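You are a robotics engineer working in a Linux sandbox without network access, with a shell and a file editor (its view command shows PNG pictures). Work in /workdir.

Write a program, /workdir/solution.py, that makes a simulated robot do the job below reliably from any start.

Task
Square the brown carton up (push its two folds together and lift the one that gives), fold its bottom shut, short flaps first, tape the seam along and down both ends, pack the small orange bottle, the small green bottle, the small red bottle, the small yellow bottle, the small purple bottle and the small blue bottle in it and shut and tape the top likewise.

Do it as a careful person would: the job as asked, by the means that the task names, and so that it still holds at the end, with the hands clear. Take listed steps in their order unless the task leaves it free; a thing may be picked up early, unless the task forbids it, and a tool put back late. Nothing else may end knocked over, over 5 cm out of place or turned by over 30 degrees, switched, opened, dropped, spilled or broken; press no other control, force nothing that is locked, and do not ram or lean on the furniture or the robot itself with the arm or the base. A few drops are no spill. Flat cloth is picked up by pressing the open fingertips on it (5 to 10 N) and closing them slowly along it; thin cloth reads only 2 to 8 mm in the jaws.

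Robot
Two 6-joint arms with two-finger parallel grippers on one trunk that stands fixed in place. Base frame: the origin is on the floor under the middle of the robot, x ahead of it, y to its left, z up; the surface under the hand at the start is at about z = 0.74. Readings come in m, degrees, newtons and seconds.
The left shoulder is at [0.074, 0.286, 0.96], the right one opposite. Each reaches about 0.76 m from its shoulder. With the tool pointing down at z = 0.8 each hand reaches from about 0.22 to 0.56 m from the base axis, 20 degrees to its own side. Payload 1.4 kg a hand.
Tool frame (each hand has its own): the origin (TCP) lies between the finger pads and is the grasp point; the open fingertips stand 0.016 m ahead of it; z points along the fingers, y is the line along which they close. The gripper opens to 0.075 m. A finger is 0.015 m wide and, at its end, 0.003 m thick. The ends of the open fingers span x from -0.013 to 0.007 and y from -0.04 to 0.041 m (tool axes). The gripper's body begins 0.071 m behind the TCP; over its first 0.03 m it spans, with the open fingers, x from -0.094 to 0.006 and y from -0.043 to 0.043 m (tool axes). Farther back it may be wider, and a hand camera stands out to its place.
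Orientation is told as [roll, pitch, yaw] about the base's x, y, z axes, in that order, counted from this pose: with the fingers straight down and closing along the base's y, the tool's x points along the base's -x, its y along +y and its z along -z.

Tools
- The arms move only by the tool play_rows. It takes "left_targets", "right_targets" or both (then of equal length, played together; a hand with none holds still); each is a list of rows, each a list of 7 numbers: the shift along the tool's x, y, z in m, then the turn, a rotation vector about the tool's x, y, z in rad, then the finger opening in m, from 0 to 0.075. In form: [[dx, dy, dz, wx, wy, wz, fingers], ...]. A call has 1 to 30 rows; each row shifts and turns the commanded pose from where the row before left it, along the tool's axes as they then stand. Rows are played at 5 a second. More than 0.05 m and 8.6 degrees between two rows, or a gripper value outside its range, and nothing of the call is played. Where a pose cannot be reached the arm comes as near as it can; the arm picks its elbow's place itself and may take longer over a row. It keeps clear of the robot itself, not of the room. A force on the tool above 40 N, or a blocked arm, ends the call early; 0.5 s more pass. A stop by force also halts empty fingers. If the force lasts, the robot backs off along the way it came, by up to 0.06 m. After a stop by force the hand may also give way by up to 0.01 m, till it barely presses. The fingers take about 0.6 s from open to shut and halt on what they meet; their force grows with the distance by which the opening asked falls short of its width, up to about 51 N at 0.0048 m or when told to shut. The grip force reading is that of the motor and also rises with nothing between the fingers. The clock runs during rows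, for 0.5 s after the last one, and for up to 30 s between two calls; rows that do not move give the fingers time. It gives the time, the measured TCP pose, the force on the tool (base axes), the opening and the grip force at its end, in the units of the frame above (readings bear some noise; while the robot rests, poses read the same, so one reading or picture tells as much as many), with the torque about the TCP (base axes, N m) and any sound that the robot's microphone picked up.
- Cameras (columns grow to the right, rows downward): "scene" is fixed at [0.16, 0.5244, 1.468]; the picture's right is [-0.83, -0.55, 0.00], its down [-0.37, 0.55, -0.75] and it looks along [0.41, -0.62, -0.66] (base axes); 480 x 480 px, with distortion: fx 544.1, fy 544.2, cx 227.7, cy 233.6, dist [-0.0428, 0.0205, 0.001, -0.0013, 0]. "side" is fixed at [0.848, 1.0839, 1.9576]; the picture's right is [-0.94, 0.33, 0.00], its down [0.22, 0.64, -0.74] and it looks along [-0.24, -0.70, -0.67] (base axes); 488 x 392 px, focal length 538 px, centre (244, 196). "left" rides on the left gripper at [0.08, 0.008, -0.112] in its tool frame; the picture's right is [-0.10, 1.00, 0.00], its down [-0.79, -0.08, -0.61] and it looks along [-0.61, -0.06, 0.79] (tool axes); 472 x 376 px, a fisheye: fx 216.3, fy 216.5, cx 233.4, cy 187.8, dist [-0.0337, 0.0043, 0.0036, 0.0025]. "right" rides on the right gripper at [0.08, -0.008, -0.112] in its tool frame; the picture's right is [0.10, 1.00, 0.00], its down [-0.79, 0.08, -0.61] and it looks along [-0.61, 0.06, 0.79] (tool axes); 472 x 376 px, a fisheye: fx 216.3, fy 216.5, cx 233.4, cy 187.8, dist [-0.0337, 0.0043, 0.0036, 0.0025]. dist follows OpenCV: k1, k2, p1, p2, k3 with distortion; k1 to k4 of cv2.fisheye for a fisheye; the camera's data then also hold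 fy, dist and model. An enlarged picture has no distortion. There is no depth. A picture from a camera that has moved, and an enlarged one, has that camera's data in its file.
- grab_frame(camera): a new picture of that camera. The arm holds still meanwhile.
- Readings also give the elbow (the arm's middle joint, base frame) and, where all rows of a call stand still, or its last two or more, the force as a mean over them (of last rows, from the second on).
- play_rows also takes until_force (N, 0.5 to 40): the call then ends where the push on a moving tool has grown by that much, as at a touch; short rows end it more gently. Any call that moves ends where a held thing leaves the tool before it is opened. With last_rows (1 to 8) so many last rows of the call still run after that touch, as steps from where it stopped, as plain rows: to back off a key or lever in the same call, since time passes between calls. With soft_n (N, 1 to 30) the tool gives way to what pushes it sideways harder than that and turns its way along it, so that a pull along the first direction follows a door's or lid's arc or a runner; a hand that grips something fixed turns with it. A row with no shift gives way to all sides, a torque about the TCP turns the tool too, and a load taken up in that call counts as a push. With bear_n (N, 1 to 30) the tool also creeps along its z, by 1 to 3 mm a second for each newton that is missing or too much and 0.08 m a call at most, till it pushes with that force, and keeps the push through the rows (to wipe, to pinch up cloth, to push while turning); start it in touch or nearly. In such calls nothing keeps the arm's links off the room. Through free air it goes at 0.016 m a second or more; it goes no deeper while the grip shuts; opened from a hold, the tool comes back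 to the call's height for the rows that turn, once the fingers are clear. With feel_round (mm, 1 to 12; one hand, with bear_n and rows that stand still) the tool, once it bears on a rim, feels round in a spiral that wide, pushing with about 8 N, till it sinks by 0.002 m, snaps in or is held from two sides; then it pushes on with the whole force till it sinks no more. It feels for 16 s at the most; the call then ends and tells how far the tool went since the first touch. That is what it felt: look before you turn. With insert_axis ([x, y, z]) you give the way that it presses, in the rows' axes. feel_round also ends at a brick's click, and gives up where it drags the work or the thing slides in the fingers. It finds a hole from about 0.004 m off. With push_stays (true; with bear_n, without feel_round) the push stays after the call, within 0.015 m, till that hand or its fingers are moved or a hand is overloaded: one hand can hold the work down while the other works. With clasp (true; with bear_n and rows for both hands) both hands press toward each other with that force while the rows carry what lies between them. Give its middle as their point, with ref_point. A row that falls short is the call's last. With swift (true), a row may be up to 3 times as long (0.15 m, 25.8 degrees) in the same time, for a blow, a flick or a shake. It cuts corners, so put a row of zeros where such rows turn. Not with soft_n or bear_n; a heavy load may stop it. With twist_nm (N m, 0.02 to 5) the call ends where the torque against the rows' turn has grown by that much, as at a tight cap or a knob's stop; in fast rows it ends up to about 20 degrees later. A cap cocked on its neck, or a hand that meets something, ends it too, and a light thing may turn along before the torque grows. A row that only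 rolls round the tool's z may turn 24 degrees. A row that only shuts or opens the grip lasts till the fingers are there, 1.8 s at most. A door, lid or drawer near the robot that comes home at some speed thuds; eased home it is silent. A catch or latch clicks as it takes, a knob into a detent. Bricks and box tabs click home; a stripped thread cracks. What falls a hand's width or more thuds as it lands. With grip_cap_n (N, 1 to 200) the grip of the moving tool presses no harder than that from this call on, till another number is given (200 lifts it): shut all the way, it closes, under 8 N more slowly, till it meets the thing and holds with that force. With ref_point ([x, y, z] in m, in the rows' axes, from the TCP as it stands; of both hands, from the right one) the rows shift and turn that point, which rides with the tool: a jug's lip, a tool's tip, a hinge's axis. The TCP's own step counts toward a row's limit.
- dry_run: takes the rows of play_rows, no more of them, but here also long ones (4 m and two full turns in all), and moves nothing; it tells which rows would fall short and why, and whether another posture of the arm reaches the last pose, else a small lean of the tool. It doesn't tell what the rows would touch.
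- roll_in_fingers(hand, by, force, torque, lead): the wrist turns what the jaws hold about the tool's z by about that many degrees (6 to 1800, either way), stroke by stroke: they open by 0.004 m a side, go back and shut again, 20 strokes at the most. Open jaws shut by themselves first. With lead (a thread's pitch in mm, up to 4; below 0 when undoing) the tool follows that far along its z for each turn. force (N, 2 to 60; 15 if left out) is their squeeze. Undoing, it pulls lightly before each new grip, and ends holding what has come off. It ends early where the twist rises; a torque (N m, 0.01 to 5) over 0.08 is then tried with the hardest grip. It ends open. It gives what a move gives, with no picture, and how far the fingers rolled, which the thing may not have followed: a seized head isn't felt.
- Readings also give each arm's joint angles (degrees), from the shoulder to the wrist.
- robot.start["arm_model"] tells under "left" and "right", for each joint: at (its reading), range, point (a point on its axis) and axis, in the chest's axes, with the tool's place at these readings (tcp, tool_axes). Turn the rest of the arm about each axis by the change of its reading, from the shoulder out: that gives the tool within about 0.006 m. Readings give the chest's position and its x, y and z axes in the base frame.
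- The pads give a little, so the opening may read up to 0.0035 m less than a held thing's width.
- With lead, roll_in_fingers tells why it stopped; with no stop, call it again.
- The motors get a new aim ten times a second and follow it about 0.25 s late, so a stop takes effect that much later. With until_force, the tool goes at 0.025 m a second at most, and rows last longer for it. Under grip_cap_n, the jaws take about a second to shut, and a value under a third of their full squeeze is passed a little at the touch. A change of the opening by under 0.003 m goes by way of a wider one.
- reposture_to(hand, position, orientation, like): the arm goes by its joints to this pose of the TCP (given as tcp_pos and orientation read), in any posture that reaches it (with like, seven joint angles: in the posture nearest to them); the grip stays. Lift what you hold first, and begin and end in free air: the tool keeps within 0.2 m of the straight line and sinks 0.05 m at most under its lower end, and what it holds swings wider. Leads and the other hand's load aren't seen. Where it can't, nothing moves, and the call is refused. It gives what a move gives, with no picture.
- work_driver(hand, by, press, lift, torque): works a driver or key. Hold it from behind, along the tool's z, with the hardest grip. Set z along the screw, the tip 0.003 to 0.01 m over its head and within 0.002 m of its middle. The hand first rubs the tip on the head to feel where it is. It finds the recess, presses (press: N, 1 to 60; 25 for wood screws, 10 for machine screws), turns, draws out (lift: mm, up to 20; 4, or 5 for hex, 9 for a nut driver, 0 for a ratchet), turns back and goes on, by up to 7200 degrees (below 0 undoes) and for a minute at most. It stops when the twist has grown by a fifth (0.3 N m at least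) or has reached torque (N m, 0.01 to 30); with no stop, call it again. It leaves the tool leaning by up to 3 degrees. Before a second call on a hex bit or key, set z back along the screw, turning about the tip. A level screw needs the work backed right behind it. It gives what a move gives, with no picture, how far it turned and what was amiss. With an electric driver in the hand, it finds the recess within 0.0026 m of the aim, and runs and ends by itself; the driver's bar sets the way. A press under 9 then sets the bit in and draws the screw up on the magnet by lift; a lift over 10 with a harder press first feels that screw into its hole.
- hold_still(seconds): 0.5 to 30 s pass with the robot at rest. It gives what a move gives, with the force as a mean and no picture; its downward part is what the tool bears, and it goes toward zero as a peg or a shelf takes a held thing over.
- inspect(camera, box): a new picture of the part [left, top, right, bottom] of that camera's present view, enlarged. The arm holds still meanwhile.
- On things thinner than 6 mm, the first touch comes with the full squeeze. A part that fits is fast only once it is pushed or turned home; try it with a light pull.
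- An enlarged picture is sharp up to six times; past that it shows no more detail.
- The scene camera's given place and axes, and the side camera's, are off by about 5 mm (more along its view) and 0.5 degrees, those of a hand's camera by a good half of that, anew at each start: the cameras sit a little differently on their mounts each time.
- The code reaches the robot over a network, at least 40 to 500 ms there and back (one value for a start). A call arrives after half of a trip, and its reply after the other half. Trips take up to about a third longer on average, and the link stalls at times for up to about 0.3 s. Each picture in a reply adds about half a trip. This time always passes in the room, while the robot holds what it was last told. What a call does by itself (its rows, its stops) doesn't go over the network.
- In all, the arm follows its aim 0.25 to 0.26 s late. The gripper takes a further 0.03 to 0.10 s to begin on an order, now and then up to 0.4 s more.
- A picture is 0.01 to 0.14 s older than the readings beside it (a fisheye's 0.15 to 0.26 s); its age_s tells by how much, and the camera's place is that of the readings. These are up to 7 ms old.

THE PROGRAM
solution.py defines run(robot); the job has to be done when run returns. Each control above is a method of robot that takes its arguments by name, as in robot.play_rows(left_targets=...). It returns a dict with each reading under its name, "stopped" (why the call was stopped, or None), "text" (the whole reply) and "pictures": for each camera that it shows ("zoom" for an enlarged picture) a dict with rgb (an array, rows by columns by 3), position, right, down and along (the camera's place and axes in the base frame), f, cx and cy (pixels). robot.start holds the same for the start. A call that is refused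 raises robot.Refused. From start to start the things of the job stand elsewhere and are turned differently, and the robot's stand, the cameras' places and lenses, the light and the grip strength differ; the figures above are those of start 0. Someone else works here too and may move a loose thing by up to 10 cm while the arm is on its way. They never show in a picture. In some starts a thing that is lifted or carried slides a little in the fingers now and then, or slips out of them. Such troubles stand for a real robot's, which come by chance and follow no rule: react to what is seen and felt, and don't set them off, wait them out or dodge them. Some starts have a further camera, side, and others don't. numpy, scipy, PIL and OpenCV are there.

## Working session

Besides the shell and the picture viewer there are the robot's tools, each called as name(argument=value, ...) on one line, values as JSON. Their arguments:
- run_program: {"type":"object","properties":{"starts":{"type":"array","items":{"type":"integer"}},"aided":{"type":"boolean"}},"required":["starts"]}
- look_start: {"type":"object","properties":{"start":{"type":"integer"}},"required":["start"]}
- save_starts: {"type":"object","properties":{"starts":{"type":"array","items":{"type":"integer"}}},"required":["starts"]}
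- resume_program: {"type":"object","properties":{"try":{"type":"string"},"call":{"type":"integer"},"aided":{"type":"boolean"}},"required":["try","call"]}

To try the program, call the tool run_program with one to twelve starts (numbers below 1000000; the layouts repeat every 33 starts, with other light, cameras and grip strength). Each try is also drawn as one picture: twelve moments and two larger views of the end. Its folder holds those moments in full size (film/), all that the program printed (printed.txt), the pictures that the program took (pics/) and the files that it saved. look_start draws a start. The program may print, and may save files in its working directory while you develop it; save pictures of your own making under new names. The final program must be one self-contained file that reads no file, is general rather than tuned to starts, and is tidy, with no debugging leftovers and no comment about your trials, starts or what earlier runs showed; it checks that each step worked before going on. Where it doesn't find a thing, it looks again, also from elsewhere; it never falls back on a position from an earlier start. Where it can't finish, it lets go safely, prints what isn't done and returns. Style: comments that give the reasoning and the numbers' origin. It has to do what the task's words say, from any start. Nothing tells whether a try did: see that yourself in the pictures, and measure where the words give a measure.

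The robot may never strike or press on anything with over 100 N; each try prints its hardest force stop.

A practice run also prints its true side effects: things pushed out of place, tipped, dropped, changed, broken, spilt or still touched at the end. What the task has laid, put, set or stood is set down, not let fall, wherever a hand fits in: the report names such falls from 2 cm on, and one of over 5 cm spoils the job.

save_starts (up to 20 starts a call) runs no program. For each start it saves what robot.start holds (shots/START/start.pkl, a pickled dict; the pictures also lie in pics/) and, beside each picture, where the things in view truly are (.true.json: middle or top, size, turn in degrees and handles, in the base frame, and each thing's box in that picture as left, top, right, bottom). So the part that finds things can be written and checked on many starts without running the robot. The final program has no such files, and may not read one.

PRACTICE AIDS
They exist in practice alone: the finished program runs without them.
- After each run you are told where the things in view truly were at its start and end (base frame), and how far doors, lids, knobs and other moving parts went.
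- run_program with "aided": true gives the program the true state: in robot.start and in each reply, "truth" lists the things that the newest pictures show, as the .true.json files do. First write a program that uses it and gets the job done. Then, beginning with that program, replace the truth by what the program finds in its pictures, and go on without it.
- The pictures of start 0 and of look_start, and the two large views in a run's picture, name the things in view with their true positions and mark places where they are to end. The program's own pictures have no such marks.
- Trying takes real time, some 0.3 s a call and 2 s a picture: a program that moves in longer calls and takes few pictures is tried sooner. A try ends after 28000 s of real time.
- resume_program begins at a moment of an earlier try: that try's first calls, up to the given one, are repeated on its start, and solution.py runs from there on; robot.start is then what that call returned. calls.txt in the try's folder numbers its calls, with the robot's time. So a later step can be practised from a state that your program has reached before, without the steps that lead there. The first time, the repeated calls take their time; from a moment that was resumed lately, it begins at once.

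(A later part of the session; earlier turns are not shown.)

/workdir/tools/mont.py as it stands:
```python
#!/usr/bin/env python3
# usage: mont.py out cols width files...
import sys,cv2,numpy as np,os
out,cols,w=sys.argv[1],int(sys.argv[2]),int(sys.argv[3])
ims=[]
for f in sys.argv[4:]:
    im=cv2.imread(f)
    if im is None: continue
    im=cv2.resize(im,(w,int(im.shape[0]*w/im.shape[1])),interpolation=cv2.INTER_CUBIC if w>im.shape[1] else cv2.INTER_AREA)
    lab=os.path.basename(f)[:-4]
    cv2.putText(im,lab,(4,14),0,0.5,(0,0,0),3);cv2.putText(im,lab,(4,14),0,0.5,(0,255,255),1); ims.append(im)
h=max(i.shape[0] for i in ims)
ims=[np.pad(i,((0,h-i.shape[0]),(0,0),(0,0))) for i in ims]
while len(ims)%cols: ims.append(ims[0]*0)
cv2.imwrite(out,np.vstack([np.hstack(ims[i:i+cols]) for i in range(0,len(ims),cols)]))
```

run_program(starts=[5,38,71,104], aided=true)

```text
start 5: the program ran to its end; ended at 32 s after 17 calls; force stops 0; side effects: order carton back is still touched; order carton left is still touched; picture: runs/007_start5/film.png
truly, at the start (base frame, m): brown carton middle [0.481, 0.116, 0.742], turned -89.0 degrees; small orange bottle middle [0.412, -0.312, 0.793], turned -34.0 degrees; brown carton inside top [0.425, 0.115, 0.798], turned -89.0 degrees; small green bottle middle [0.491, -0.244, 0.793], turned -158.0 degrees; small red bottle middle [0.644, -0.321, 0.793], turned 69.0 degrees; small yellow bottle middle [0.715, -0.163, 0.793], turned 74.0 degrees; small purple bottle middle [0.632, -0.158, 0.793], turned 142.0 degrees; small blue bottle middle [0.678, 0.016, 0.793], turned -94.0 degrees; brown carton front bottom flap middle [0.39, 0.114, 0.742], turned to 0.0 degrees (shut 90.0, open 0.0); brown carton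 back bottom flap middle [0.393, 0.004, 0.749], turned to 0.0 degrees (shut 90.0, open 0.0); brown carton left bottom flap middle [0.394, 0.139, 0.748], turned to 0.0 degrees (shut 90.0, open 0.0); brown carton left wall middle [0.481, 0.141, 0.748], turned to 2.0 degrees (shut 90.0, open 0.0); brown carton back wall middle [0.483, 0.006, 0.749], turned to 178.0 degrees (shut 90.0, open 0.0); brown carton left top flap middle [0.568, 0.142, 0.748], turned to 0.0 degrees (shut 90.0, open 0.0); brown carton front top flap middle [0.572, 0.117, 0.742], turned to 0.0 degrees (shut 90.0, open 0.0); brown carton back top flap middle [0.574, 0.008, 0.749], turned to 0.0 degrees (shut 90.0, open 0.0)
truly, at the end (base frame, m): brown carton middle [0.475, 0.103, 0.743], turned -88.0 degrees; small orange bottle middle [0.412, -0.312, 0.793], turned -34.0 degrees; brown carton inside top [0.419, 0.102, 0.8], turned -88.0 degrees; small green bottle middle [0.491, -0.244, 0.793], turned -158.0 degrees; small red bottle middle [0.644, -0.321, 0.793], turned 69.0 degrees; small yellow bottle middle [0.715, -0.163, 0.793], turned 74.0 degrees; small purple bottle middle [0.632, -0.158, 0.793], turned 142.0 degrees; small blue bottle middle [0.678, 0.016, 0.793], turned -94.0 degrees; brown carton right wall middle [0.479, -0.033, 0.747], turned to 2.0 degrees (shut 90.0, open 0.0); brown carton left wall middle [0.475, 0.128, 0.748], turned to 2.0 degrees (shut 90.0, open 0.0); brown carton back wall middle [0.479, -0.007, 0.752], turned to 178.0 degrees (shut 90.0, open 0.0); brown carton left bottom flap middle [0.388, 0.125, 0.749], turned to 0.0 degrees (shut 90.0, open 0.0); brown carton right bottom flap middle [0.392, -0.035, 0.747], turned to -0.0 degrees (shut 90.0, open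 0.0); brown carton front bottom flap middle [0.385, 0.1, 0.743], turned to 0.0 degrees (shut 90.0, open 0.0); brown carton back bottom flap middle [0.388, -0.01, 0.752], turned to 0.0 degrees (shut 90.0, open 0.0); brown carton left top flap middle [0.562, 0.13, 0.748], turned to 0.0 degrees (shut 90.0, open 0.0)
truly, parts that move: brown carton front bottom flap turns from 90 (shut) to 0 (open) degrees: 0 at the start, 0 to 0 on the way, 0 at the end; brown carton back bottom flap turns from 90 (shut) to 0 (open) degrees: 0 at the start, 0 to 0 on the way, 0 at the end; brown carton left bottom flap turns from 90 (shut) to 0 (open) degrees: 0 at the start, 0 to 0 on the way, 0 at the end; brown carton left wall turns from 90 (shut) to 0 (open) degrees: 2 at the start, 2 to 2 on the way, 2 at the end; brown carton back wall turns from 90 (shut) to 0 (open) degrees: 178 at the start, 178 to 178 on the way, 178 at the end; brown carton left top flap turns from 90 (shut) to 0 (open) degrees: 0 at the start, 0 to 0 on the way, 0 at the end; brown carton front top flap turns from 90 (shut) to 0 (open) degrees: 0 at the start, 0 to 0.2 on the way, 0.2 at the end; brown carton back top flap turns from 90 (shut) to 0 (open) degrees: 0 at the start, 0 to 0 on the way, 0 at the end

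start 38: the program ran to its end; ended at 30 s after 17 calls; force stops 1, the hardest at 40 N; side effects: order carton back is still touched; order carton left is still touched; picture: runs/007_start38/film.png
truly, at the start (base frame, m): brown carton middle [0.481, 0.116, 0.742], turned -89.0 degrees; small orange bottle middle [0.412, -0.312, 0.793], turned -34.0 degrees; brown carton inside top [0.425, 0.115, 0.798], turned -89.0 degrees; small green bottle middle [0.491, -0.244, 0.793], turned -158.0 degrees; small red bottle middle [0.644, -0.321, 0.793], turned 69.0 degrees; small yellow bottle middle [0.715, -0.163, 0.793], turned 74.0 degrees; small purple bottle middle [0.632, -0.158, 0.793], turned 142.0 degrees; small blue bottle middle [0.678, 0.016, 0.793], turned -94.0 degrees; brown carton back bottom flap middle [0.393, 0.004, 0.749], turned to 0.0 degrees (shut 90.0, open 0.0); brown carton front bottom flap middle [0.39, 0.114, 0.742], turned to 0.0 degrees (shut 90.0, open 0.0); brown carton left bottom flap middle [0.394, 0.139, 0.748], turned to 0.0 degrees (shut 90.0, open 0.0); brown carton back wall middle [0.483, 0.006, 0.749], turned to 178.0 degrees (shut 90.0, open 0.0); brown carton left wall middle [0.481, 0.141, 0.748], turned to 2.0 degrees (shut 90.0, open 0.0); brown carton right wall middle [0.484, -0.02, 0.744], turned to 2.0 degrees (shut 90.0, open 0.0); brown carton back top flap middle [0.574, 0.008, 0.749], turned to 0.0 degrees (shut 90.0, open 0.0); brown carton left top flap middle [0.568, 0.142, 0.748], turned to 0.0 degrees (shut 90.0, open 0.0)
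truly, at the end (base frame, m): brown carton middle [0.475, 0.103, 0.743], turned -88.0 degrees; small orange bottle middle [0.412, -0.312, 0.793], turned -34.0 degrees; brown carton inside top [0.418, 0.102, 0.8], turned -88.0 degrees; small green bottle middle [0.491, -0.244, 0.793], turned -158.0 degrees; small red bottle middle [0.644, -0.321, 0.793], turned 69.0 degrees; small yellow bottle middle [0.715, -0.163, 0.793], turned 74.0 degrees; small purple bottle middle [0.632, -0.158, 0.793], turned 142.0 degrees; small blue bottle middle [0.678, 0.016, 0.793], turned -94.0 degrees; brown carton left wall middle [0.474, 0.128, 0.749], turned to 2.0 degrees (shut 90.0, open 0.0); brown carton back wall middle [0.478, -0.007, 0.753], turned to 178.0 degrees (shut 90.0, open 0.0); brown carton left bottom flap middle [0.387, 0.126, 0.749], turned to 0.0 degrees (shut 90.0, open 0.0); brown carton right bottom flap middle [0.392, -0.035, 0.747], turned to -0.0 degrees (shut 90.0, open 0.0); brown carton front bottom flap middle [0.384, 0.1, 0.743], turned to 0.0 degrees (shut 90.0, open 0.0); brown carton back bottom flap middle [0.387, -0.009, 0.753], turned to 0.0 degrees (shut 90.0, open 0.0); brown carton left top flap middle [0.561, 0.13, 0.749], turned to 0.0 degrees (shut 90.0, open 0.0); brown carton back top flap middle [0.569, -0.004, 0.753], turned to 0.0 degrees (shut 90.0, open 0.0)
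truly, parts that move: brown carton back bottom flap turns from 90 (shut) to 0 (open) degrees: 0 at the start, 0 to 0 on the way, 0 at the end; brown carton front bottom flap turns from 90 (shut) to 0 (open) degrees: 0 at the start, 0 to 0 on the way, 0 at the end; brown carton left bottom flap turns from 90 (shut) to 0 (open) degrees: 0 at the start, 0 to 0 on the way, 0 at the end; brown carton back wall turns from 90 (shut) to 0 (open) degrees: 178 at the start, 178 to 178 on the way, 178 at the end; brown carton left wall turns from 90 (shut) to 0 (open) degrees: 2 at the start, 2 to 2 on the way, 2 at the end; brown carton right wall turns from 90 (shut) to 0 (open) degrees: 2 at the start, 2 to 2 on the way, 2 at the end; brown carton back top flap turns from 90 (shut) to 0 (open) degrees: 0 at the start, 0 to 0 on the way, 0 at the end; brown carton left top flap turns from 90 (shut) to 0 (open) degrees: 0 at the start, 0 to 0 on the way, 0 at the end

start 71: the program ran to its end; ended at 39 s after 17 calls; force stops 0; side effects: order carton back is still touched; order carton left is still touched; picture: runs/007_start71/film.png
truly, at the start (base frame, m): brown carton middle [0.481, 0.116, 0.742], turned -89.0 degrees; small orange bottle middle [0.412, -0.312, 0.793], turned -34.0 degrees; brown carton inside top [0.425, 0.115, 0.798], turned -89.0 degrees; small green bottle middle [0.491, -0.244, 0.793], turned -158.0 degrees; small red bottle middle [0.644, -0.321, 0.793], turned 69.0 degrees; small yellow bottle middle [0.715, -0.163, 0.793], turned 74.0 degrees; small purple bottle middle [0.632, -0.158, 0.793], turned 142.0 degrees; small blue bottle middle [0.678, 0.016, 0.793], turned -94.0 degrees; brown carton back bottom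 flap middle [0.393, 0.004, 0.749], turned to 0.0 degrees (shut 90.0, open 0.0); brown carton front bottom flap middle [0.39, 0.114, 0.742], turned to 0.0 degrees (shut 90.0, open 0.0); brown carton left bottom flap middle [0.394, 0.139, 0.748], turned to 0.0 degrees (shut 90.0, open 0.0); brown carton back wall middle [0.483, 0.006, 0.749], turned to 178.0 degrees (shut 90.0, open 0.0); brown carton left wall middle [0.481, 0.141, 0.748], turned to 2.0 degrees (shut 90.0, open 0.0); brown carton right wall middle [0.484, -0.02, 0.744], turned to 2.0 degrees (shut 90.0, open 0.0); brown carton back top flap middle [0.574, 0.008, 0.749], turned to 0.0 degrees (shut 90.0, open 0.0); brown carton left top flap middle [0.568, 0.142, 0.748], turned to 0.0 degrees (shut 90.0, open 0.0)
truly, at the end (base frame, m): brown carton middle [0.476, 0.102, 0.743], turned -89.0 degrees; small orange bottle middle [0.412, -0.312, 0.793], turned -34.0 degrees; brown carton inside top [0.419, 0.101, 0.8], turned -89.0 degrees; small green bottle middle [0.491, -0.244, 0.793], turned -158.0 degrees; small red bottle middle [0.644, -0.321, 0.793], turned 69.0 degrees; small yellow bottle middle [0.715, -0.163, 0.793], turned 74.0 degrees; small purple bottle middle [0.632, -0.158, 0.793], turned 142.0 degrees; small blue bottle middle [0.678, 0.016, 0.793], turned -94.0 degrees; brown carton right wall middle [0.479, -0.033, 0.747], turned to 2.0 degrees (shut 90.0, open 0.0); brown carton left wall middle [0.475, 0.127, 0.748], turned to 2.0 degrees (shut 90.0, open 0.0); brown carton back wall middle [0.479, -0.008, 0.752], turned to 178.0 degrees (shut 90.0, open 0.0); brown carton left bottom flap middle [0.388, 0.125, 0.749], turned to 0.0 degrees (shut 90.0, open 0.0); brown carton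 right bottom flap middle [0.392, -0.035, 0.747], turned to -0.0 degrees (shut 90.0, open 0.0); brown carton front bottom flap middle [0.385, 0.1, 0.743], turned to 0.0 degrees (shut 90.0, open 0.0); brown carton back bottom flap middle [0.388, -0.01, 0.752], turned to 0.0 degrees (shut 90.0, open 0.0); brown carton left top flap middle [0.562, 0.13, 0.748], turned to 0.0 degrees (shut 90.0, open 0.0)
truly, parts that move: brown carton back bottom flap turns from 90 (shut) to 0 (open) degrees: 0 at the start, 0 to 0 on the way, 0 at the end; brown carton front bottom flap turns from 90 (shut) to 0 (open) degrees: 0 at the start, 0 to 0 on the way, 0 at the end; brown carton left bottom flap turns from 90 (shut) to 0 (open) degrees: 0 at the start, 0 to 0 on the way, 0 at the end; brown carton back wall turns from 90 (shut) to 0 (open) degrees: 178 at the start, 178 to 178 on the way, 178 at the end; brown carton left wall turns from 90 (shut) to 0 (open) degrees: 2 at the start, 2 to 2 on the way, 2 at the end; brown carton right wall turns from 90 (shut) to 0 (open) degrees: 2 at the start, 2 to 2 on the way, 2 at the end; brown carton back top flap turns from 90 (shut) to 0 (open) degrees: 0 at the start, 0 to 0 on the way, 0 at the end; brown carton left top flap turns from 90 (shut) to 0 (open) degrees: 0 at the start, 0 to 0 on the way, 0 at the end

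start 104: the program ran to its end; ended at 37 s after 17 calls; force stops 1, the hardest at 40 N; side effects: order carton back is still touched; order carton left is still touched; picture: runs/007_start104/film.png
truly, at the start (base frame, m): brown carton middle [0.481, 0.116, 0.742], turned -89.0 degrees; small orange bottle middle [0.412, -0.312, 0.793], turned -34.0 degrees; brown carton inside top [0.425, 0.115, 0.798], turned -89.0 degrees; small green bottle middle [0.491, -0.244, 0.793], turned -158.0 degrees; small red bottle middle [0.644, -0.321, 0.793], turned 69.0 degrees; small yellow bottle middle [0.715, -0.163, 0.793], turned 74.0 degrees; small purple bottle middle [0.632, -0.158, 0.793], turned 142.0 degrees; small blue bottle middle [0.678, 0.016, 0.793], turned -94.0 degrees; folded blue t-shirt middle [0.495, 0.615, 0.771], turned -179.0 degrees; blue tape gun middle [0.537, 0.359, 0.769], turned 13.0 degrees; folded white t-shirt middle [0.501, 0.61, 0.75], turned 179.0 degrees; brown carton left bottom flap middle [0.394, 0.139, 0.748], turned to 0.0 degrees (shut 90.0, open 0.0); brown carton front bottom flap middle [0.39, 0.114, 0.742], turned to 0.0 degrees (shut 90.0, open 0.0); brown carton left wall middle [0.481, 0.141, 0.748], turned to 2.0 degrees (shut 90.0, open 0.0)
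truly, at the end (base frame, m): brown carton middle [0.474, 0.102, 0.743], turned -89.0 degrees; small orange bottle middle [0.412, -0.312, 0.793], turned -34.0 degrees; brown carton inside top [0.418, 0.102, 0.8], turned -89.0 degrees; small green bottle middle [0.491, -0.244, 0.793], turned -158.0 degrees; small red bottle middle [0.644, -0.321, 0.793], turned 69.0 degrees; small yellow bottle middle [0.715, -0.163, 0.793], turned 74.0 degrees; small purple bottle middle [0.632, -0.158, 0.793], turned 142.0 degrees; small blue bottle middle [0.678, 0.016, 0.793], turned -94.0 degrees; brown carton left wall middle [0.474, 0.128, 0.749], turned to 2.0 degrees (shut 90.0, open 0.0); brown carton right wall middle [0.478, -0.033, 0.748], turned to 2.0 degrees (shut 90.0, open 0.0); brown carton back wall middle [0.477, -0.007, 0.753], turned to 178.0 degrees (shut 90.0, open 0.0); brown carton left bottom flap middle [0.387, 0.125, 0.749], turned to 0.0 degrees (shut 90.0, open 0.0); brown carton right bottom flap middle [0.391, -0.035, 0.748], turned to -0.0 degrees (shut 90.0, open 0.0); brown carton front bottom flap middle [0.383, 0.1, 0.743], turned to 0.0 degrees (shut 90.0, open 0.0); brown carton back bottom flap middle [0.386, -0.01, 0.753], turned to 0.0 degrees (shut 90.0, open 0.0); brown carton left top flap middle [0.561, 0.13, 0.749], turned to 0.0 degrees (shut 90.0, open 0.0)
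truly, parts that move: brown carton left bottom flap turns from 90 (shut) to 0 (open) degrees: 0 at the start, 0 to 0 on the way, 0 at the end; brown carton front bottom flap turns from 90 (shut) to 0 (open) degrees: 0 at the start, 0 to 0 on the way, 0 at the end; brown carton left wall turns from 90 (shut) to 0 (open) degrees: 2 at the start, 2 to 2 on the way, 2 at the end; brown carton right wall turns from 90 (shut) to 0 (open) degrees: 2 at the start, 2 to 2 on the way, 2 at the end; brown carton back wall turns from 90 (shut) to 0 (open) degrees: 178 at the start, 178 to 178 on the way, 178 at the end; brown carton left top flap turns from 90 (shut) to 0 (open) degrees: 0 at the start, 0 to 0 on the way, 0 at the end; brown carton back bottom flap turns from 90 (shut) to 0 (open) degrees: 0 at the start, 0 to 0 on the way, 0 at the end; brown carton front top flap turns from 90 (shut) to 0 (open) degrees: 0 at the start, 0 to 0 on the way, 0 at the end
```

```bash
cd /workdir; for d in $(tools/last 4); do cat ${d}out.txt | sed 's/ [bflr][BT]-\?0//g'; done; tools/mont.py v/a.png 5 380 $(for d in $(tools/last 4); do ls ${d}pics/*zoom.png; done)
```

```text
variant 3
 t=4 | l e(2 -1 8; 0 -0 0) F(0.8 0.1 0.8) w0.0 | r e(-2 -0 11; 0 1 0) F(0.0 0.3 0.0) w0.0 | C [0.481, 0.116, 0.742] y-89 t0 bw178 lw2
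 t=5 | l e(6 -4 14; -0 -1 0) F(-0.9 1.0 8.8) w0.0 | r e(9 6 23; 2 -2 0) F(-0.9 0.3 6.7) w0.0 | C [0.481, 0.116, 0.742] y-89 t0 bw178 lw2
{'left': np.float64(-0.0020405844614821422), 'right': np.float64(0.0028260151584270643)}
F2 t=7 | l e(-5 12 4; 2 1 -0) F(-1.0 0.4 1.1) w0.0 | r e(-4 -6 5; -1 0 0) F(-2.0 -0.2 0.1) w0.0 | C [0.481, 0.116, 0.742] y-89 t0 bw178 lw2
    [-0.0854 -0.0087 -0.001 ] [ 0.1885 -0.0069  0.0058]
F5 t=8 | l e(-7 22 1; 4 1 1) F(-1.3 5.2 1.1) w0.0 | r e(-5 -24 0; -5 1 -1) F(-2.8 -6.3 0.7) w0.0 | C [0.482, 0.112, 0.742] y-89 t0 bw178 lw2
    [-0.0785 -0.0086 -0.0005] [ 0.1862 -0.0061  0.0065]
F10 t=10 | l e(-8 48 -6; 10 2 3) F(-1.1 9.6 1.0) w0.0 | r e(-11 -57 -17; -11 3 -3) F(-1.9 -9.3 0.2) w0.0 | C [0.482, 0.112, 0.742] y-89 t0 bw178 lw2
    [-0.0767 -0.0082 -0.0002] [ 0.1843 -0.0057  0.0078]
F15 t=12 | l e(-7 74 -14; 15 2 5) F(-1.1 13.0 1.1) w0.0 | r e(-8 -86 -30; -17 4 -5) F(-1.4 -13.9 -0.2) w0.0 | C [0.482, 0.112, 0.742] y-89 t0 bw178 lw2 rw2
    [-0.0753 -0.0079 -0.0001] [ 0.1823 -0.0045  0.0088]
!! 13.4 stopped in row 4 (right hand): the arm was blocked (hand on something outside); the commanded pose is now the measured one []
F20 t=13 | l e(0 0 0; 0 0 0) F(-0.2 1.7 0.6) w0.0 | r e(0 0 0; 0 0 0) F(-0.3 -1.5 0.1) w0.0 | C [0.483, 0.112, 0.742] y-89 t0 bw178 lw2 rw2
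      > stops so far: 1
      > stopped in row 4 (right hand): the arm was blocked (hand on something outside); the commanded pose is now the measured one
    [-0.0784 -0.008  -0.0005] [ 0.1865 -0.0046  0.008 ]
!! 17.7 stopped in row 16 (right hand): the arm was blocked (hand on something outside); the commanded pose is now the measured one []
F24 t=18 | l e(0 0 0; 0 0 0) F(-0.2 1.9 -1.1) w0.0 | r e(0 0 0; 0 0 0) F(-0.2 -1.8 -0.8) w0.0 | C [0.482, 0.111, 0.742] y-88 t0 bw178 lw2 rw2
      > stops so far: 2
      > stopped in row 16 (right hand): the arm was blocked (hand on something outside); the commanded pose is now the measured one
    [-0.0776 -0.0084 -0.0003] [ 0.1866 -0.0046  0.0081]
!! 22.6 stopped in row 19 (right hand): the arm was blocked (hand on something outside); the commanded pose is now the measured one []
F28 t=23 | l e(0 0 0; 0 0 0) F(-1.5 2.7 2.0) w0.0 | r e(0 0 0; 0 0 0) F(1.1 -3.7 -0.4) w0.0 | C [0.482, 0.109, 0.742] y-88 t0 bw178 lw2 rw2
      > stops so far: 3
      > stopped in row 19 (right hand): the arm was blocked (hand on something outside); the commanded pose is now the measured one
    [-0.0733 -0.0096 -0.0004] [ 0.1872 -0.0053  0.0077]
!! 27.2 stopped in row 20 (left hand): the arm was blocked (hand on something outside); the commanded pose is now the measured one ['right hand out of reach, approached as far as the arm can: row 20 (row 20: the arm would meet the other arm; short by 0.007 m and 1.0 degrees)']
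F32 t=27 | l e(0 0 0; 0 0 0) F(-0.6 3.4 0.0) w0.0 | r e(0 0 0; 0 0 0) F(1.0 -3.7 0.3) w0.0 | C [0.479, 0.107, 0.742] y-89 t0 bw178 lw2 rw2
      > right hand out of reach, approached as far as the arm can: row 20 (row 20: the arm would meet the other arm; short by 0.007 m and 1.0 degrees)
      > stops so far: 4
      > stopped in row 20 (left hand): the arm was blocked (hand on something outside); the commanded pose is now the measured one
    [-0.0703 -0.0112  0.    ] [ 0.189  -0.0083  0.0081]
!! 31.8 stopped in row 20 (left hand): the arm was blocked (hand on something outside); the commanded pose is now the measured one ['left hand out of reach, approached as far as the arm can: row 19 (row 19: the arm would meet the other arm; short by 0.005 m and 1.0 degrees)']
F36 t=32 | l e(0 0 0; 0 0 0) F(-0.1 1.9 -0.5) w0.0 | r e(0 0 0; 0 0 0) F(0.6 -2.7 -0.5) w0.0 | C [0.475, 0.103, 0.743] y-88 t1 bw178 lw2 rw2
      > left hand out of reach, approached as far as the arm can: row 19 (row 19: the arm would meet the other arm; short by 0.005 m and 1.0 degrees)
      > stops so far: 5
      > stopped in row 20 (left hand): the arm was blocked (hand on something outside); the commanded pose is now the measured one
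    [-0.0667 -0.0159 -0.    ] [ 0.1937 -0.0117  0.0115]
variant 3
 t=6 | l e(2 -2 9; 0 -0 -0) F(0.4 0.1 0.1) w0.0 | r e(-2 -0 11; 0 1 0) F(-0.3 -0.3 0.4) w0.0 | C [0.481, 0.116, 0.742] y-89 t0 bw178 lw2 rw2
!! 6.8 stopped in row 2 (left hand): the force on the tool passed its limit at 40 N (the readings are from after the stop); the commanded pose is now the measured one []
 t=7 | l e(0 0 0; 0 0 0) F(-0.5 -0.2 0.3) w0.0 | r e(0 0 0; 0 0 0) F(-1.6 -1.5 2.4) w0.0 | C [0.481, 0.115, 0.742] y-89 t0 bw178 lw2 rw2
      > stops so far: 1, the hardest at 40 N
      > stopped in row 2 (left hand): the force on the tool passed its limit at 40 N (the readings are from after the stop); the commanded pose is now the measured one
{'left': np.float64(-0.0012847755089674395), 'right': np.float64(0.004357966420018844)}
F2 t=8 | l e(-8 10 3; 2 1 -0) F(-1.0 1.2 0.5) w0.0 | r e(-4 -7 4; -1 0 0) F(-1.3 -1.2 0.0) w0.0 | C [0.482, 0.115, 0.742] y-89 t0 bw178 lw2 rw2
      > stops so far: 1, the hardest at 40 N
    [-0.0829 -0.0118 -0.0003] [ 0.1894 -0.0063  0.0062]
F5 t=9 | l e(-9 24 0; 4 2 1) F(-0.6 3.0 0.3) w0.0 | r e(-4 -22 -0; -4 1 -1) F(-1.0 -3.8 1.8) w0.0 | C [0.483, 0.113, 0.742] y-89 t0 bw178 lw2 rw2
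      > stops so far: 1, the hardest at 40 N
    [-0.0808 -0.0109 -0.0004] [ 0.1851 -0.0047  0.0075]
F10 t=11 | l e(-10 50 -7; 10 2 3) F(-1.2 9.1 0.7) w0.0 | r e(-9 -55 -18; -11 3 -3) F(0.0 -8.7 0.6) w0.0 | C [0.483, 0.113, 0.742] y-89 t0 bw178 lw2 rw2
      > stops so far: 1, the hardest at 40 N
    [-0.079  -0.0107 -0.0003] [ 0.1827 -0.0039  0.0087]
F15 t=13 | l e(-9 76 -14; 15 2 5) F(-2.5 13.6 1.2) w0.0 | r e(-7 -85 -31; -17 4 -6) F(0.2 -14.2 1.0) w0.0 | C [0.483, 0.113, 0.742] y-89 t0 bw178 lw2 rw2
      > stops so far: 1, the hardest at 40 N
    [-0.0772 -0.0104  0.0003] [ 0.1807 -0.0036  0.0092]
F20 t=14 | l e(-6 100 -24; 20 2 7) F(-2.5 19.9 1.0) w0.0 | r e(-2 -112 -45; -22 4 -8) F(-1.0 -19.2 -0.2) w0.0 | C [0.483, 0.114, 0.742] y-89 t0 bw178 lw2 rw2
      > stops so far: 1, the hardest at 40 N
    [-0.0752 -0.0105  0.0003] [ 0.1782 -0.0025  0.0104]
!! 15.8 stopped in row 3 (right hand): the arm was blocked (hand on something outside); the commanded pose is now the measured one []
F24 t=16 | l e(0 0 0; 0 0 0) F(-1.1 2.8 1.6) w0.0 | r e(0 0 0; 0 0 0) F(1.6 -2.5 -0.1) w0.0 | C [0.483, 0.114, 0.742] y-89 t0 bw178 lw2 rw2
      > stops so far: 2, the hardest at 40 N
      > stopped in row 3 (right hand): the arm was blocked (hand on something outside); the commanded pose is now the measured one
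    [-0.0807 -0.0108 -0.0002] [ 0.1841 -0.002   0.0093]
!! 20.5 stopped in row 18 (right hand): the arm was blocked (hand on something outside); the commanded pose is now the measured one []
F28 t=20 | l e(0 0 0; 0 0 0) F(-0.6 2.3 0.2) w0.0 | r e(0 0 0; 0 0 0) F(0.4 -2.3 -0.2) w0.0 | C [0.482, 0.112, 0.742] y-89 t0 bw178 lw2 rw2
      > stops so far: 3, the hardest at 40 N
      > stopped in row 18 (right hand): the arm was blocked (hand on something outside); the commanded pose is now the measured one
    [-0.0784 -0.0121 -0.0002] [ 0.1855 -0.0041  0.0085]
!! 25.2 stopped in row 21 (left hand): the arm was blocked (hand on something outside); the commanded pose is now the measured one ['right hand out of reach, approached as far as the arm can: row 20 (row 20: the arm would meet the other arm; short by 0.009 m and 2.0 degrees)']
F32 t=25 | l e(0 0 0; 0 0 0) F(-0.1 2.5 -0.9) w0.0 | r e(0 0 0; 0 0 0) F(1.4 -2.2 -0.5) w0.0 | C [0.48, 0.109, 0.742] y-89 t0 bw178 lw2 rw2
      > right hand out of reach, approached as far as the arm can: row 20 (row 20: the arm would meet the other arm; short by 0.009 m and 2.0 degrees)
      > stops so far: 4, the hardest at 40 N
      > stopped in row 21 (left hand): the arm was blocked (hand on something outside); the commanded pose is now the measured one
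    [-0.0748 -0.0143  0.0003] [ 0.1876 -0.0061  0.0092]
!! 29.7 stopped in row 20 (left hand): the arm was blocked (hand on something outside); the commanded pose is now the measured one ['left hand out of reach, approached as far as the arm can: row 19 (row 19: the arm would meet the other arm; short by 0.007 m and 2.0 degrees)']
F36 t=30 | l e(0 0 0; 0 0 0) F(-0.5 2.8 -0.9) w0.0 | r e(0 0 0; 0 0 0) F(0.4 -3.0 -1.4) w0.0 | C [0.475, 0.103, 0.743] y-88 t1 bw178 lw2 rw2
      > left hand out of reach, approached as far as the arm can: row 19 (row 19: the arm would meet the other arm; short by 0.007 m and 2.0 degrees)
      > stops so far: 5, the hardest at 40 N
      > stopped in row 20 (left hand): the arm was blocked (hand on something outside); the commanded pose is now the measured one
    [-0.0684 -0.0201  0.0005] [ 0.1934 -0.0093  0.0134]
variant 3
 t=6 | l e(-0 -1 9; 0 -0 0) F(0.8 -0.9 1.5) w0.0 | r e(-3 -0 10; 0 1 0) F(-0.4 -0.1 -1.5) w0.0 | C [0.481, 0.116, 0.742] y-89 t0 bw178 lw2 rw2
 t=7 | l e(5 -3 14; -0 -1 0) F(0.3 1.7 4.3) w0.0 | r e(9 6 22; 1 -2 0) F(0.8 -0.9 7.4) w0.0 | C [0.481, 0.116, 0.742] y-89 t0 bw178 lw2 rw2
{'left': np.float64(-0.0018516559818531064), 'right': np.float64(0.002732990650150535)}
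F2 t=9 | l e(-10 24 3; 4 2 1) F(-2.7 6.1 6.2) w0.0 | r e(-5 -7 5; -1 0 0) F(-1.3 -0.7 -0.2) w0.0 | C [0.481, 0.116, 0.742] y-89 t0 bw178 lw2 rw2
    [-0.0981 -0.0132 -0.0016] [ 0.189  -0.0079  0.0054]
F5 t=11 | l e(-8 22 1; 5 1 1) F(-2.4 4.7 1.3) w0.0 | r e(-6 -23 -0; -5 1 -1) F(-2.8 -4.7 -0.4) w0.0 | C [0.482, 0.113, 0.742] y-89 t0 bw178 lw2 rw2
    [-0.0787 -0.0103 -0.0003] [ 0.186  -0.0065  0.0061]
F10 t=13 | l e(-9 48 -6; 10 2 3) F(-1.5 9.8 0.8) w0.0 | r e(-9 -56 -17; -11 3 -3) F(-1.6 -10.6 1.0) w0.0 | C [0.483, 0.113, 0.742] y-88 t0 bw178 lw2 rw2
    [-0.0771 -0.0094 -0.    ] [ 0.1839 -0.004   0.0081]
F15 t=16 | l e(-8 74 -14; 15 2 5) F(-1.8 12.9 1.0) w0.0 | r e(-7 -86 -30; -17 4 -6) F(-1.1 -15.1 -0.1) w0.0 | C [0.483, 0.113, 0.742] y-88 t0 bw178 lw2 rw2
    [-0.0753 -0.0091  0.0001] [ 0.1818 -0.0033  0.0089]
!! 17.8 stopped in row 4 (right hand): the arm was blocked (hand on something outside); the commanded pose is now the measured one []
F20 t=18 | l e(0 0 0; 0 0 0) F(-1.6 1.7 2.1) w0.0 | r e(0 0 0; 0 0 0) F(0.9 -2.1 -0.1) w0.0 | C [0.484, 0.113, 0.742] y-88 t0 bw178 lw2 rw2
      > stops so far: 1
      > stopped in row 4 (right hand): the arm was blocked (hand on something outside); the commanded pose is now the measured one
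    [-0.0787 -0.0093 -0.0003] [ 0.1861 -0.003   0.0081]
!! 22.4 stopped in row 16 (right hand): the arm was blocked (hand on something outside); the commanded pose is now the measured one []
F24 t=22 | l e(0 0 0; 0 0 0) F(0.0 2.7 1.0) w0.0 | r e(0 0 0; 0 0 0) F(-0.6 -1.9 -1.6) w0.0 | C [0.483, 0.112, 0.742] y-88 t0 bw178 lw2 rw2
      > stops so far: 2
      > stopped in row 16 (right hand): the arm was blocked (hand on something outside); the commanded pose is now the measured one
    [-0.0775 -0.0099 -0.0002] [ 0.1865 -0.004   0.0076]
!! 27.6 stopped in row 19 (right hand): the arm was blocked (hand on something outside); the commanded pose is now the measured one []
F28 t=28 | l e(0 0 0; 0 0 0) F(-0.5 2.8 0.5) w0.0 | r e(0 0 0; 0 0 0) F(0.9 -4.1 -0.6) w0.0 | C [0.482, 0.109, 0.742] y-88 t0 bw178 lw2 rw2
      > stops so far: 3
      > stopped in row 19 (right hand): the arm was blocked (hand on something outside); the commanded pose is now the measured one
    [-0.073  -0.0111 -0.    ] [ 0.1875 -0.0059  0.0073]
!! 32.5 stopped in row 20 (left hand): the arm was blocked (hand on something outside); the commanded pose is now the measured one ['right hand out of reach, approached as far as the arm can: row 20 (row 20: the arm would meet the other arm; short by 0.006 m and 1.0 degrees)']
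F32 t=32 | l e(0 0 0; 0 0 0) F(-0.7 2.5 -0.4) w0.0 | r e(0 0 0; 0 0 0) F(1.2 -2.4 -0.6) w0.0 | C [0.479, 0.106, 0.742] y-89 t0 bw178 lw2 rw2
      > right hand out of reach, approached as far as the arm can: row 20 (row 20: the arm would meet the other arm; short by 0.006 m and 1.0 degrees)
      > stops so far: 4
      > stopped in row 20 (left hand): the arm was blocked (hand on something outside); the commanded pose is now the measured one
    [-0.0706 -0.0132  0.0001] [ 0.1907 -0.0091  0.0071]
!! 37.3 stopped in row 20 (left hand): the arm was blocked (hand on something outside); the commanded pose is now the measured one ['left hand out of reach, approached as far as the arm can: row 19 (row 19: the arm would meet the other arm; short by 0.005 m and 1.0 degrees)']
F36 t=37 | l e(0 0 0; 0 0 0) F(0.1 4.0 -0.5) w0.0 | r e(0 0 0; 0 0 0) F(0.3 -3.4 -1.2) w0.0 | C [0.476, 0.102, 0.743] y-89 t1 bw178 lw2 rw2
      > left hand out of reach, approached as far as the arm can: row 19 (row 19: the arm would meet the other arm; short by 0.005 m and 1.0 degrees)
      > stops so far: 5
      > stopped in row 20 (left hand): the arm was blocked (hand on something outside); the commanded pose is now the measured one
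    [-0.0661 -0.0171  0.0002] [ 0.1938 -0.0124  0.0107]
variant 3
 t=6 | l e(2 0 8; -0 -0 -0) F(0.0 -0.5 0.3) w0.0 | r e(-3 -0 12; 0 1 0) F(-0.3 0.5 0.5) w0.0 | C [0.481, 0.116, 0.742] y-89 t0 bw178 lw2 rw2
!! 7.2 stopped in row 2 (right hand): the force on the tool passed its limit at 40 N (the readings are from after the stop); the commanded pose is now the measured one []
 t=7 | l e(0 0 0; 0 0 0) F(0.2 -0.4 2.9) w0.0 | r e(0 0 0; 0 0 0) F(0.2 0.6 -0.2) w0.0 | C [0.481, 0.116, 0.742] y-89 t0 bw178 lw2 rw2
      > stops so far: 1, the hardest at 40 N
      > stopped in row 2 (right hand): the force on the tool passed its limit at 40 N (the readings are from after the stop); the commanded pose is now the measured one
{'left': np.float64(-0.0019277452374898418), 'right': np.float64(0.004782134207394151)}
F2 t=9 | l e(-8 27 3; 5 2 1) F(-3.0 6.2 8.1) w0.0 | r e(-4 -6 4; -1 1 0) F(-1.2 -0.9 0.9) w0.0 | C [0.481, 0.116, 0.742] y-89 t0 bw178 lw2 rw2
      > stops so far: 1, the hardest at 40 N
    [-0.1011 -0.0114 -0.0015] [ 0.1883 -0.0071  0.0065]
F5 t=10 | l e(-7 22 1; 5 1 1) F(-1.8 4.7 0.4) w0.0 | r e(-5 -25 -1; -4 1 -1) F(-2.1 -4.6 1.0) w0.0 | C [0.481, 0.113, 0.742] y-89 t0 bw178 lw2 rw2
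      > stops so far: 1, the hardest at 40 N
    [-0.0786 -0.0087 -0.0002] [ 0.1873 -0.0059  0.0069]
F10 t=12 | l e(-8 48 -6; 10 2 3) F(-2.0 11.3 0.2) w0.0 | r e(-9 -57 -18; -11 3 -3) F(-0.7 -10.2 -0.3) w0.0 | C [0.482, 0.113, 0.742] y-88 t0 bw178 lw2 rw2
      > stops so far: 1, the hardest at 40 N
    [-0.077  -0.0085 -0.    ] [ 0.1845 -0.0038  0.0089]
F15 t=14 | l e(-7 74 -14; 15 2 5) F(-2.9 13.8 -0.2) w0.0 | r e(-7 -86 -31; -17 4 -6) F(0.4 -13.5 0.4) w0.0 | C [0.482, 0.112, 0.742] y-88 t0 bw178 lw2 rw2
      > stops so far: 1, the hardest at 40 N
    [-0.0753 -0.0082  0.0004] [ 0.1825 -0.0031  0.0098]
!! 16.6 stopped in row 4 (right hand): the arm was blocked (hand on something outside); the commanded pose is now the measured one []
F20 t=17 | l e(0 0 0; 0 0 0) F(-0.1 2.6 0.1) w0.0 | r e(0 0 0; 0 0 0) F(-0.5 -0.9 0.5) w0.0 | C [0.483, 0.113, 0.742] y-88 t0 bw178 lw2 rw2
      > stops so far: 2, the hardest at 40 N
      > stopped in row 4 (right hand): the arm was blocked (hand on something outside); the commanded pose is now the measured one
    [-0.0785 -0.0084 -0.0001] [ 0.1866 -0.0024  0.0091]
!! 21.1 stopped in row 16 (right hand): the arm was blocked (hand on something outside); the commanded pose is now the measured one []
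F24 t=21 | l e(0 0 0; 0 0 0) F(-0.5 2.5 -0.4) w0.0 | r e(0 0 0; 0 0 0) F(0.4 -1.7 -0.1) w0.0 | C [0.482, 0.112, 0.742] y-88 t0 bw178 lw2 rw2
      > stops so far: 3, the hardest at 40 N
      > stopped in row 16 (right hand): the arm was blocked (hand on something outside); the commanded pose is now the measured one
    [-0.0772 -0.009  -0.    ] [ 0.1864 -0.0027  0.0092]
!! 26.2 stopped in row 19 (right hand): the arm was blocked (hand on something outside); the commanded pose is now the measured one []
F28 t=26 | l e(0 0 0; 0 0 0) F(-0.3 3.6 0.4) w0.0 | r e(0 0 0; 0 0 0) F(0.4 -3.4 0.3) w0.0 | C [0.481, 0.11, 0.742] y-88 t0 bw178 lw2 rw2
      > stops so far: 4, the hardest at 40 N
      > stopped in row 19 (right hand): the arm was blocked (hand on something outside); the commanded pose is now the measured one
    [-0.0744 -0.0098  0.0001] [ 0.1868 -0.0039  0.0094]
!! 30.9 stopped in row 20 (left hand): the arm was blocked (hand on something outside); the commanded pose is now the measured one ['right hand out of reach, approached as far as the arm can: row 20 (row 20: the arm would meet the other arm; short by 0.005 m and 1.0 degrees)']
F32 t=31 | l e(0 0 0; 0 0 0) F(-0.1 4.3 0.1) w0.0 | r e(0 0 0; 0 0 0) F(1.0 -3.5 -0.1) w0.0 | C [0.479, 0.108, 0.742] y-88 t0 bw178 lw2 rw2
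      > right hand out of reach, approached as far as the arm can: row 20 (row 20: the arm would meet the other arm; short by 0.005 m and 1.0 degrees)
      > stops so far: 5, the hardest at 40 N
      > stopped in row 20 (left hand): the arm was blocked (hand on something outside); the commanded pose is now the measured one
    [-0.0714 -0.0118  0.0003] [ 0.1894 -0.0077  0.0091]
!! 35.6 stopped in row 20 (left hand): the arm was blocked (hand on something outside); the commanded pose is now the measured one ['left hand out of reach, approached as far as the arm can: row 19 (row 19: the arm would meet the other arm; short by 0.006 m and 1.0 degrees)']
F36 t=36 | l e(0 0 0; 0 0 0) F(0.6 4.6 -1.1) w0.0 | r e(0 0 0; 0 0 0) F(1.4 -4.6 -0.2) w0.0 | C [0.474, 0.102, 0.743] y-89 t1 bw178 lw2 rw2
      > left hand out of reach, approached as far as the arm can: row 19 (row 19: the arm would meet the other arm; short by 0.006 m and 1.0 degrees)
      > stops so far: 6, the hardest at 40 N
      > stopped in row 20 (left hand): the arm was blocked (hand on something outside); the commanded pose is now the measured one
    [-0.0655 -0.0165  0.0006] [ 0.1932 -0.0133  0.013 ]
```

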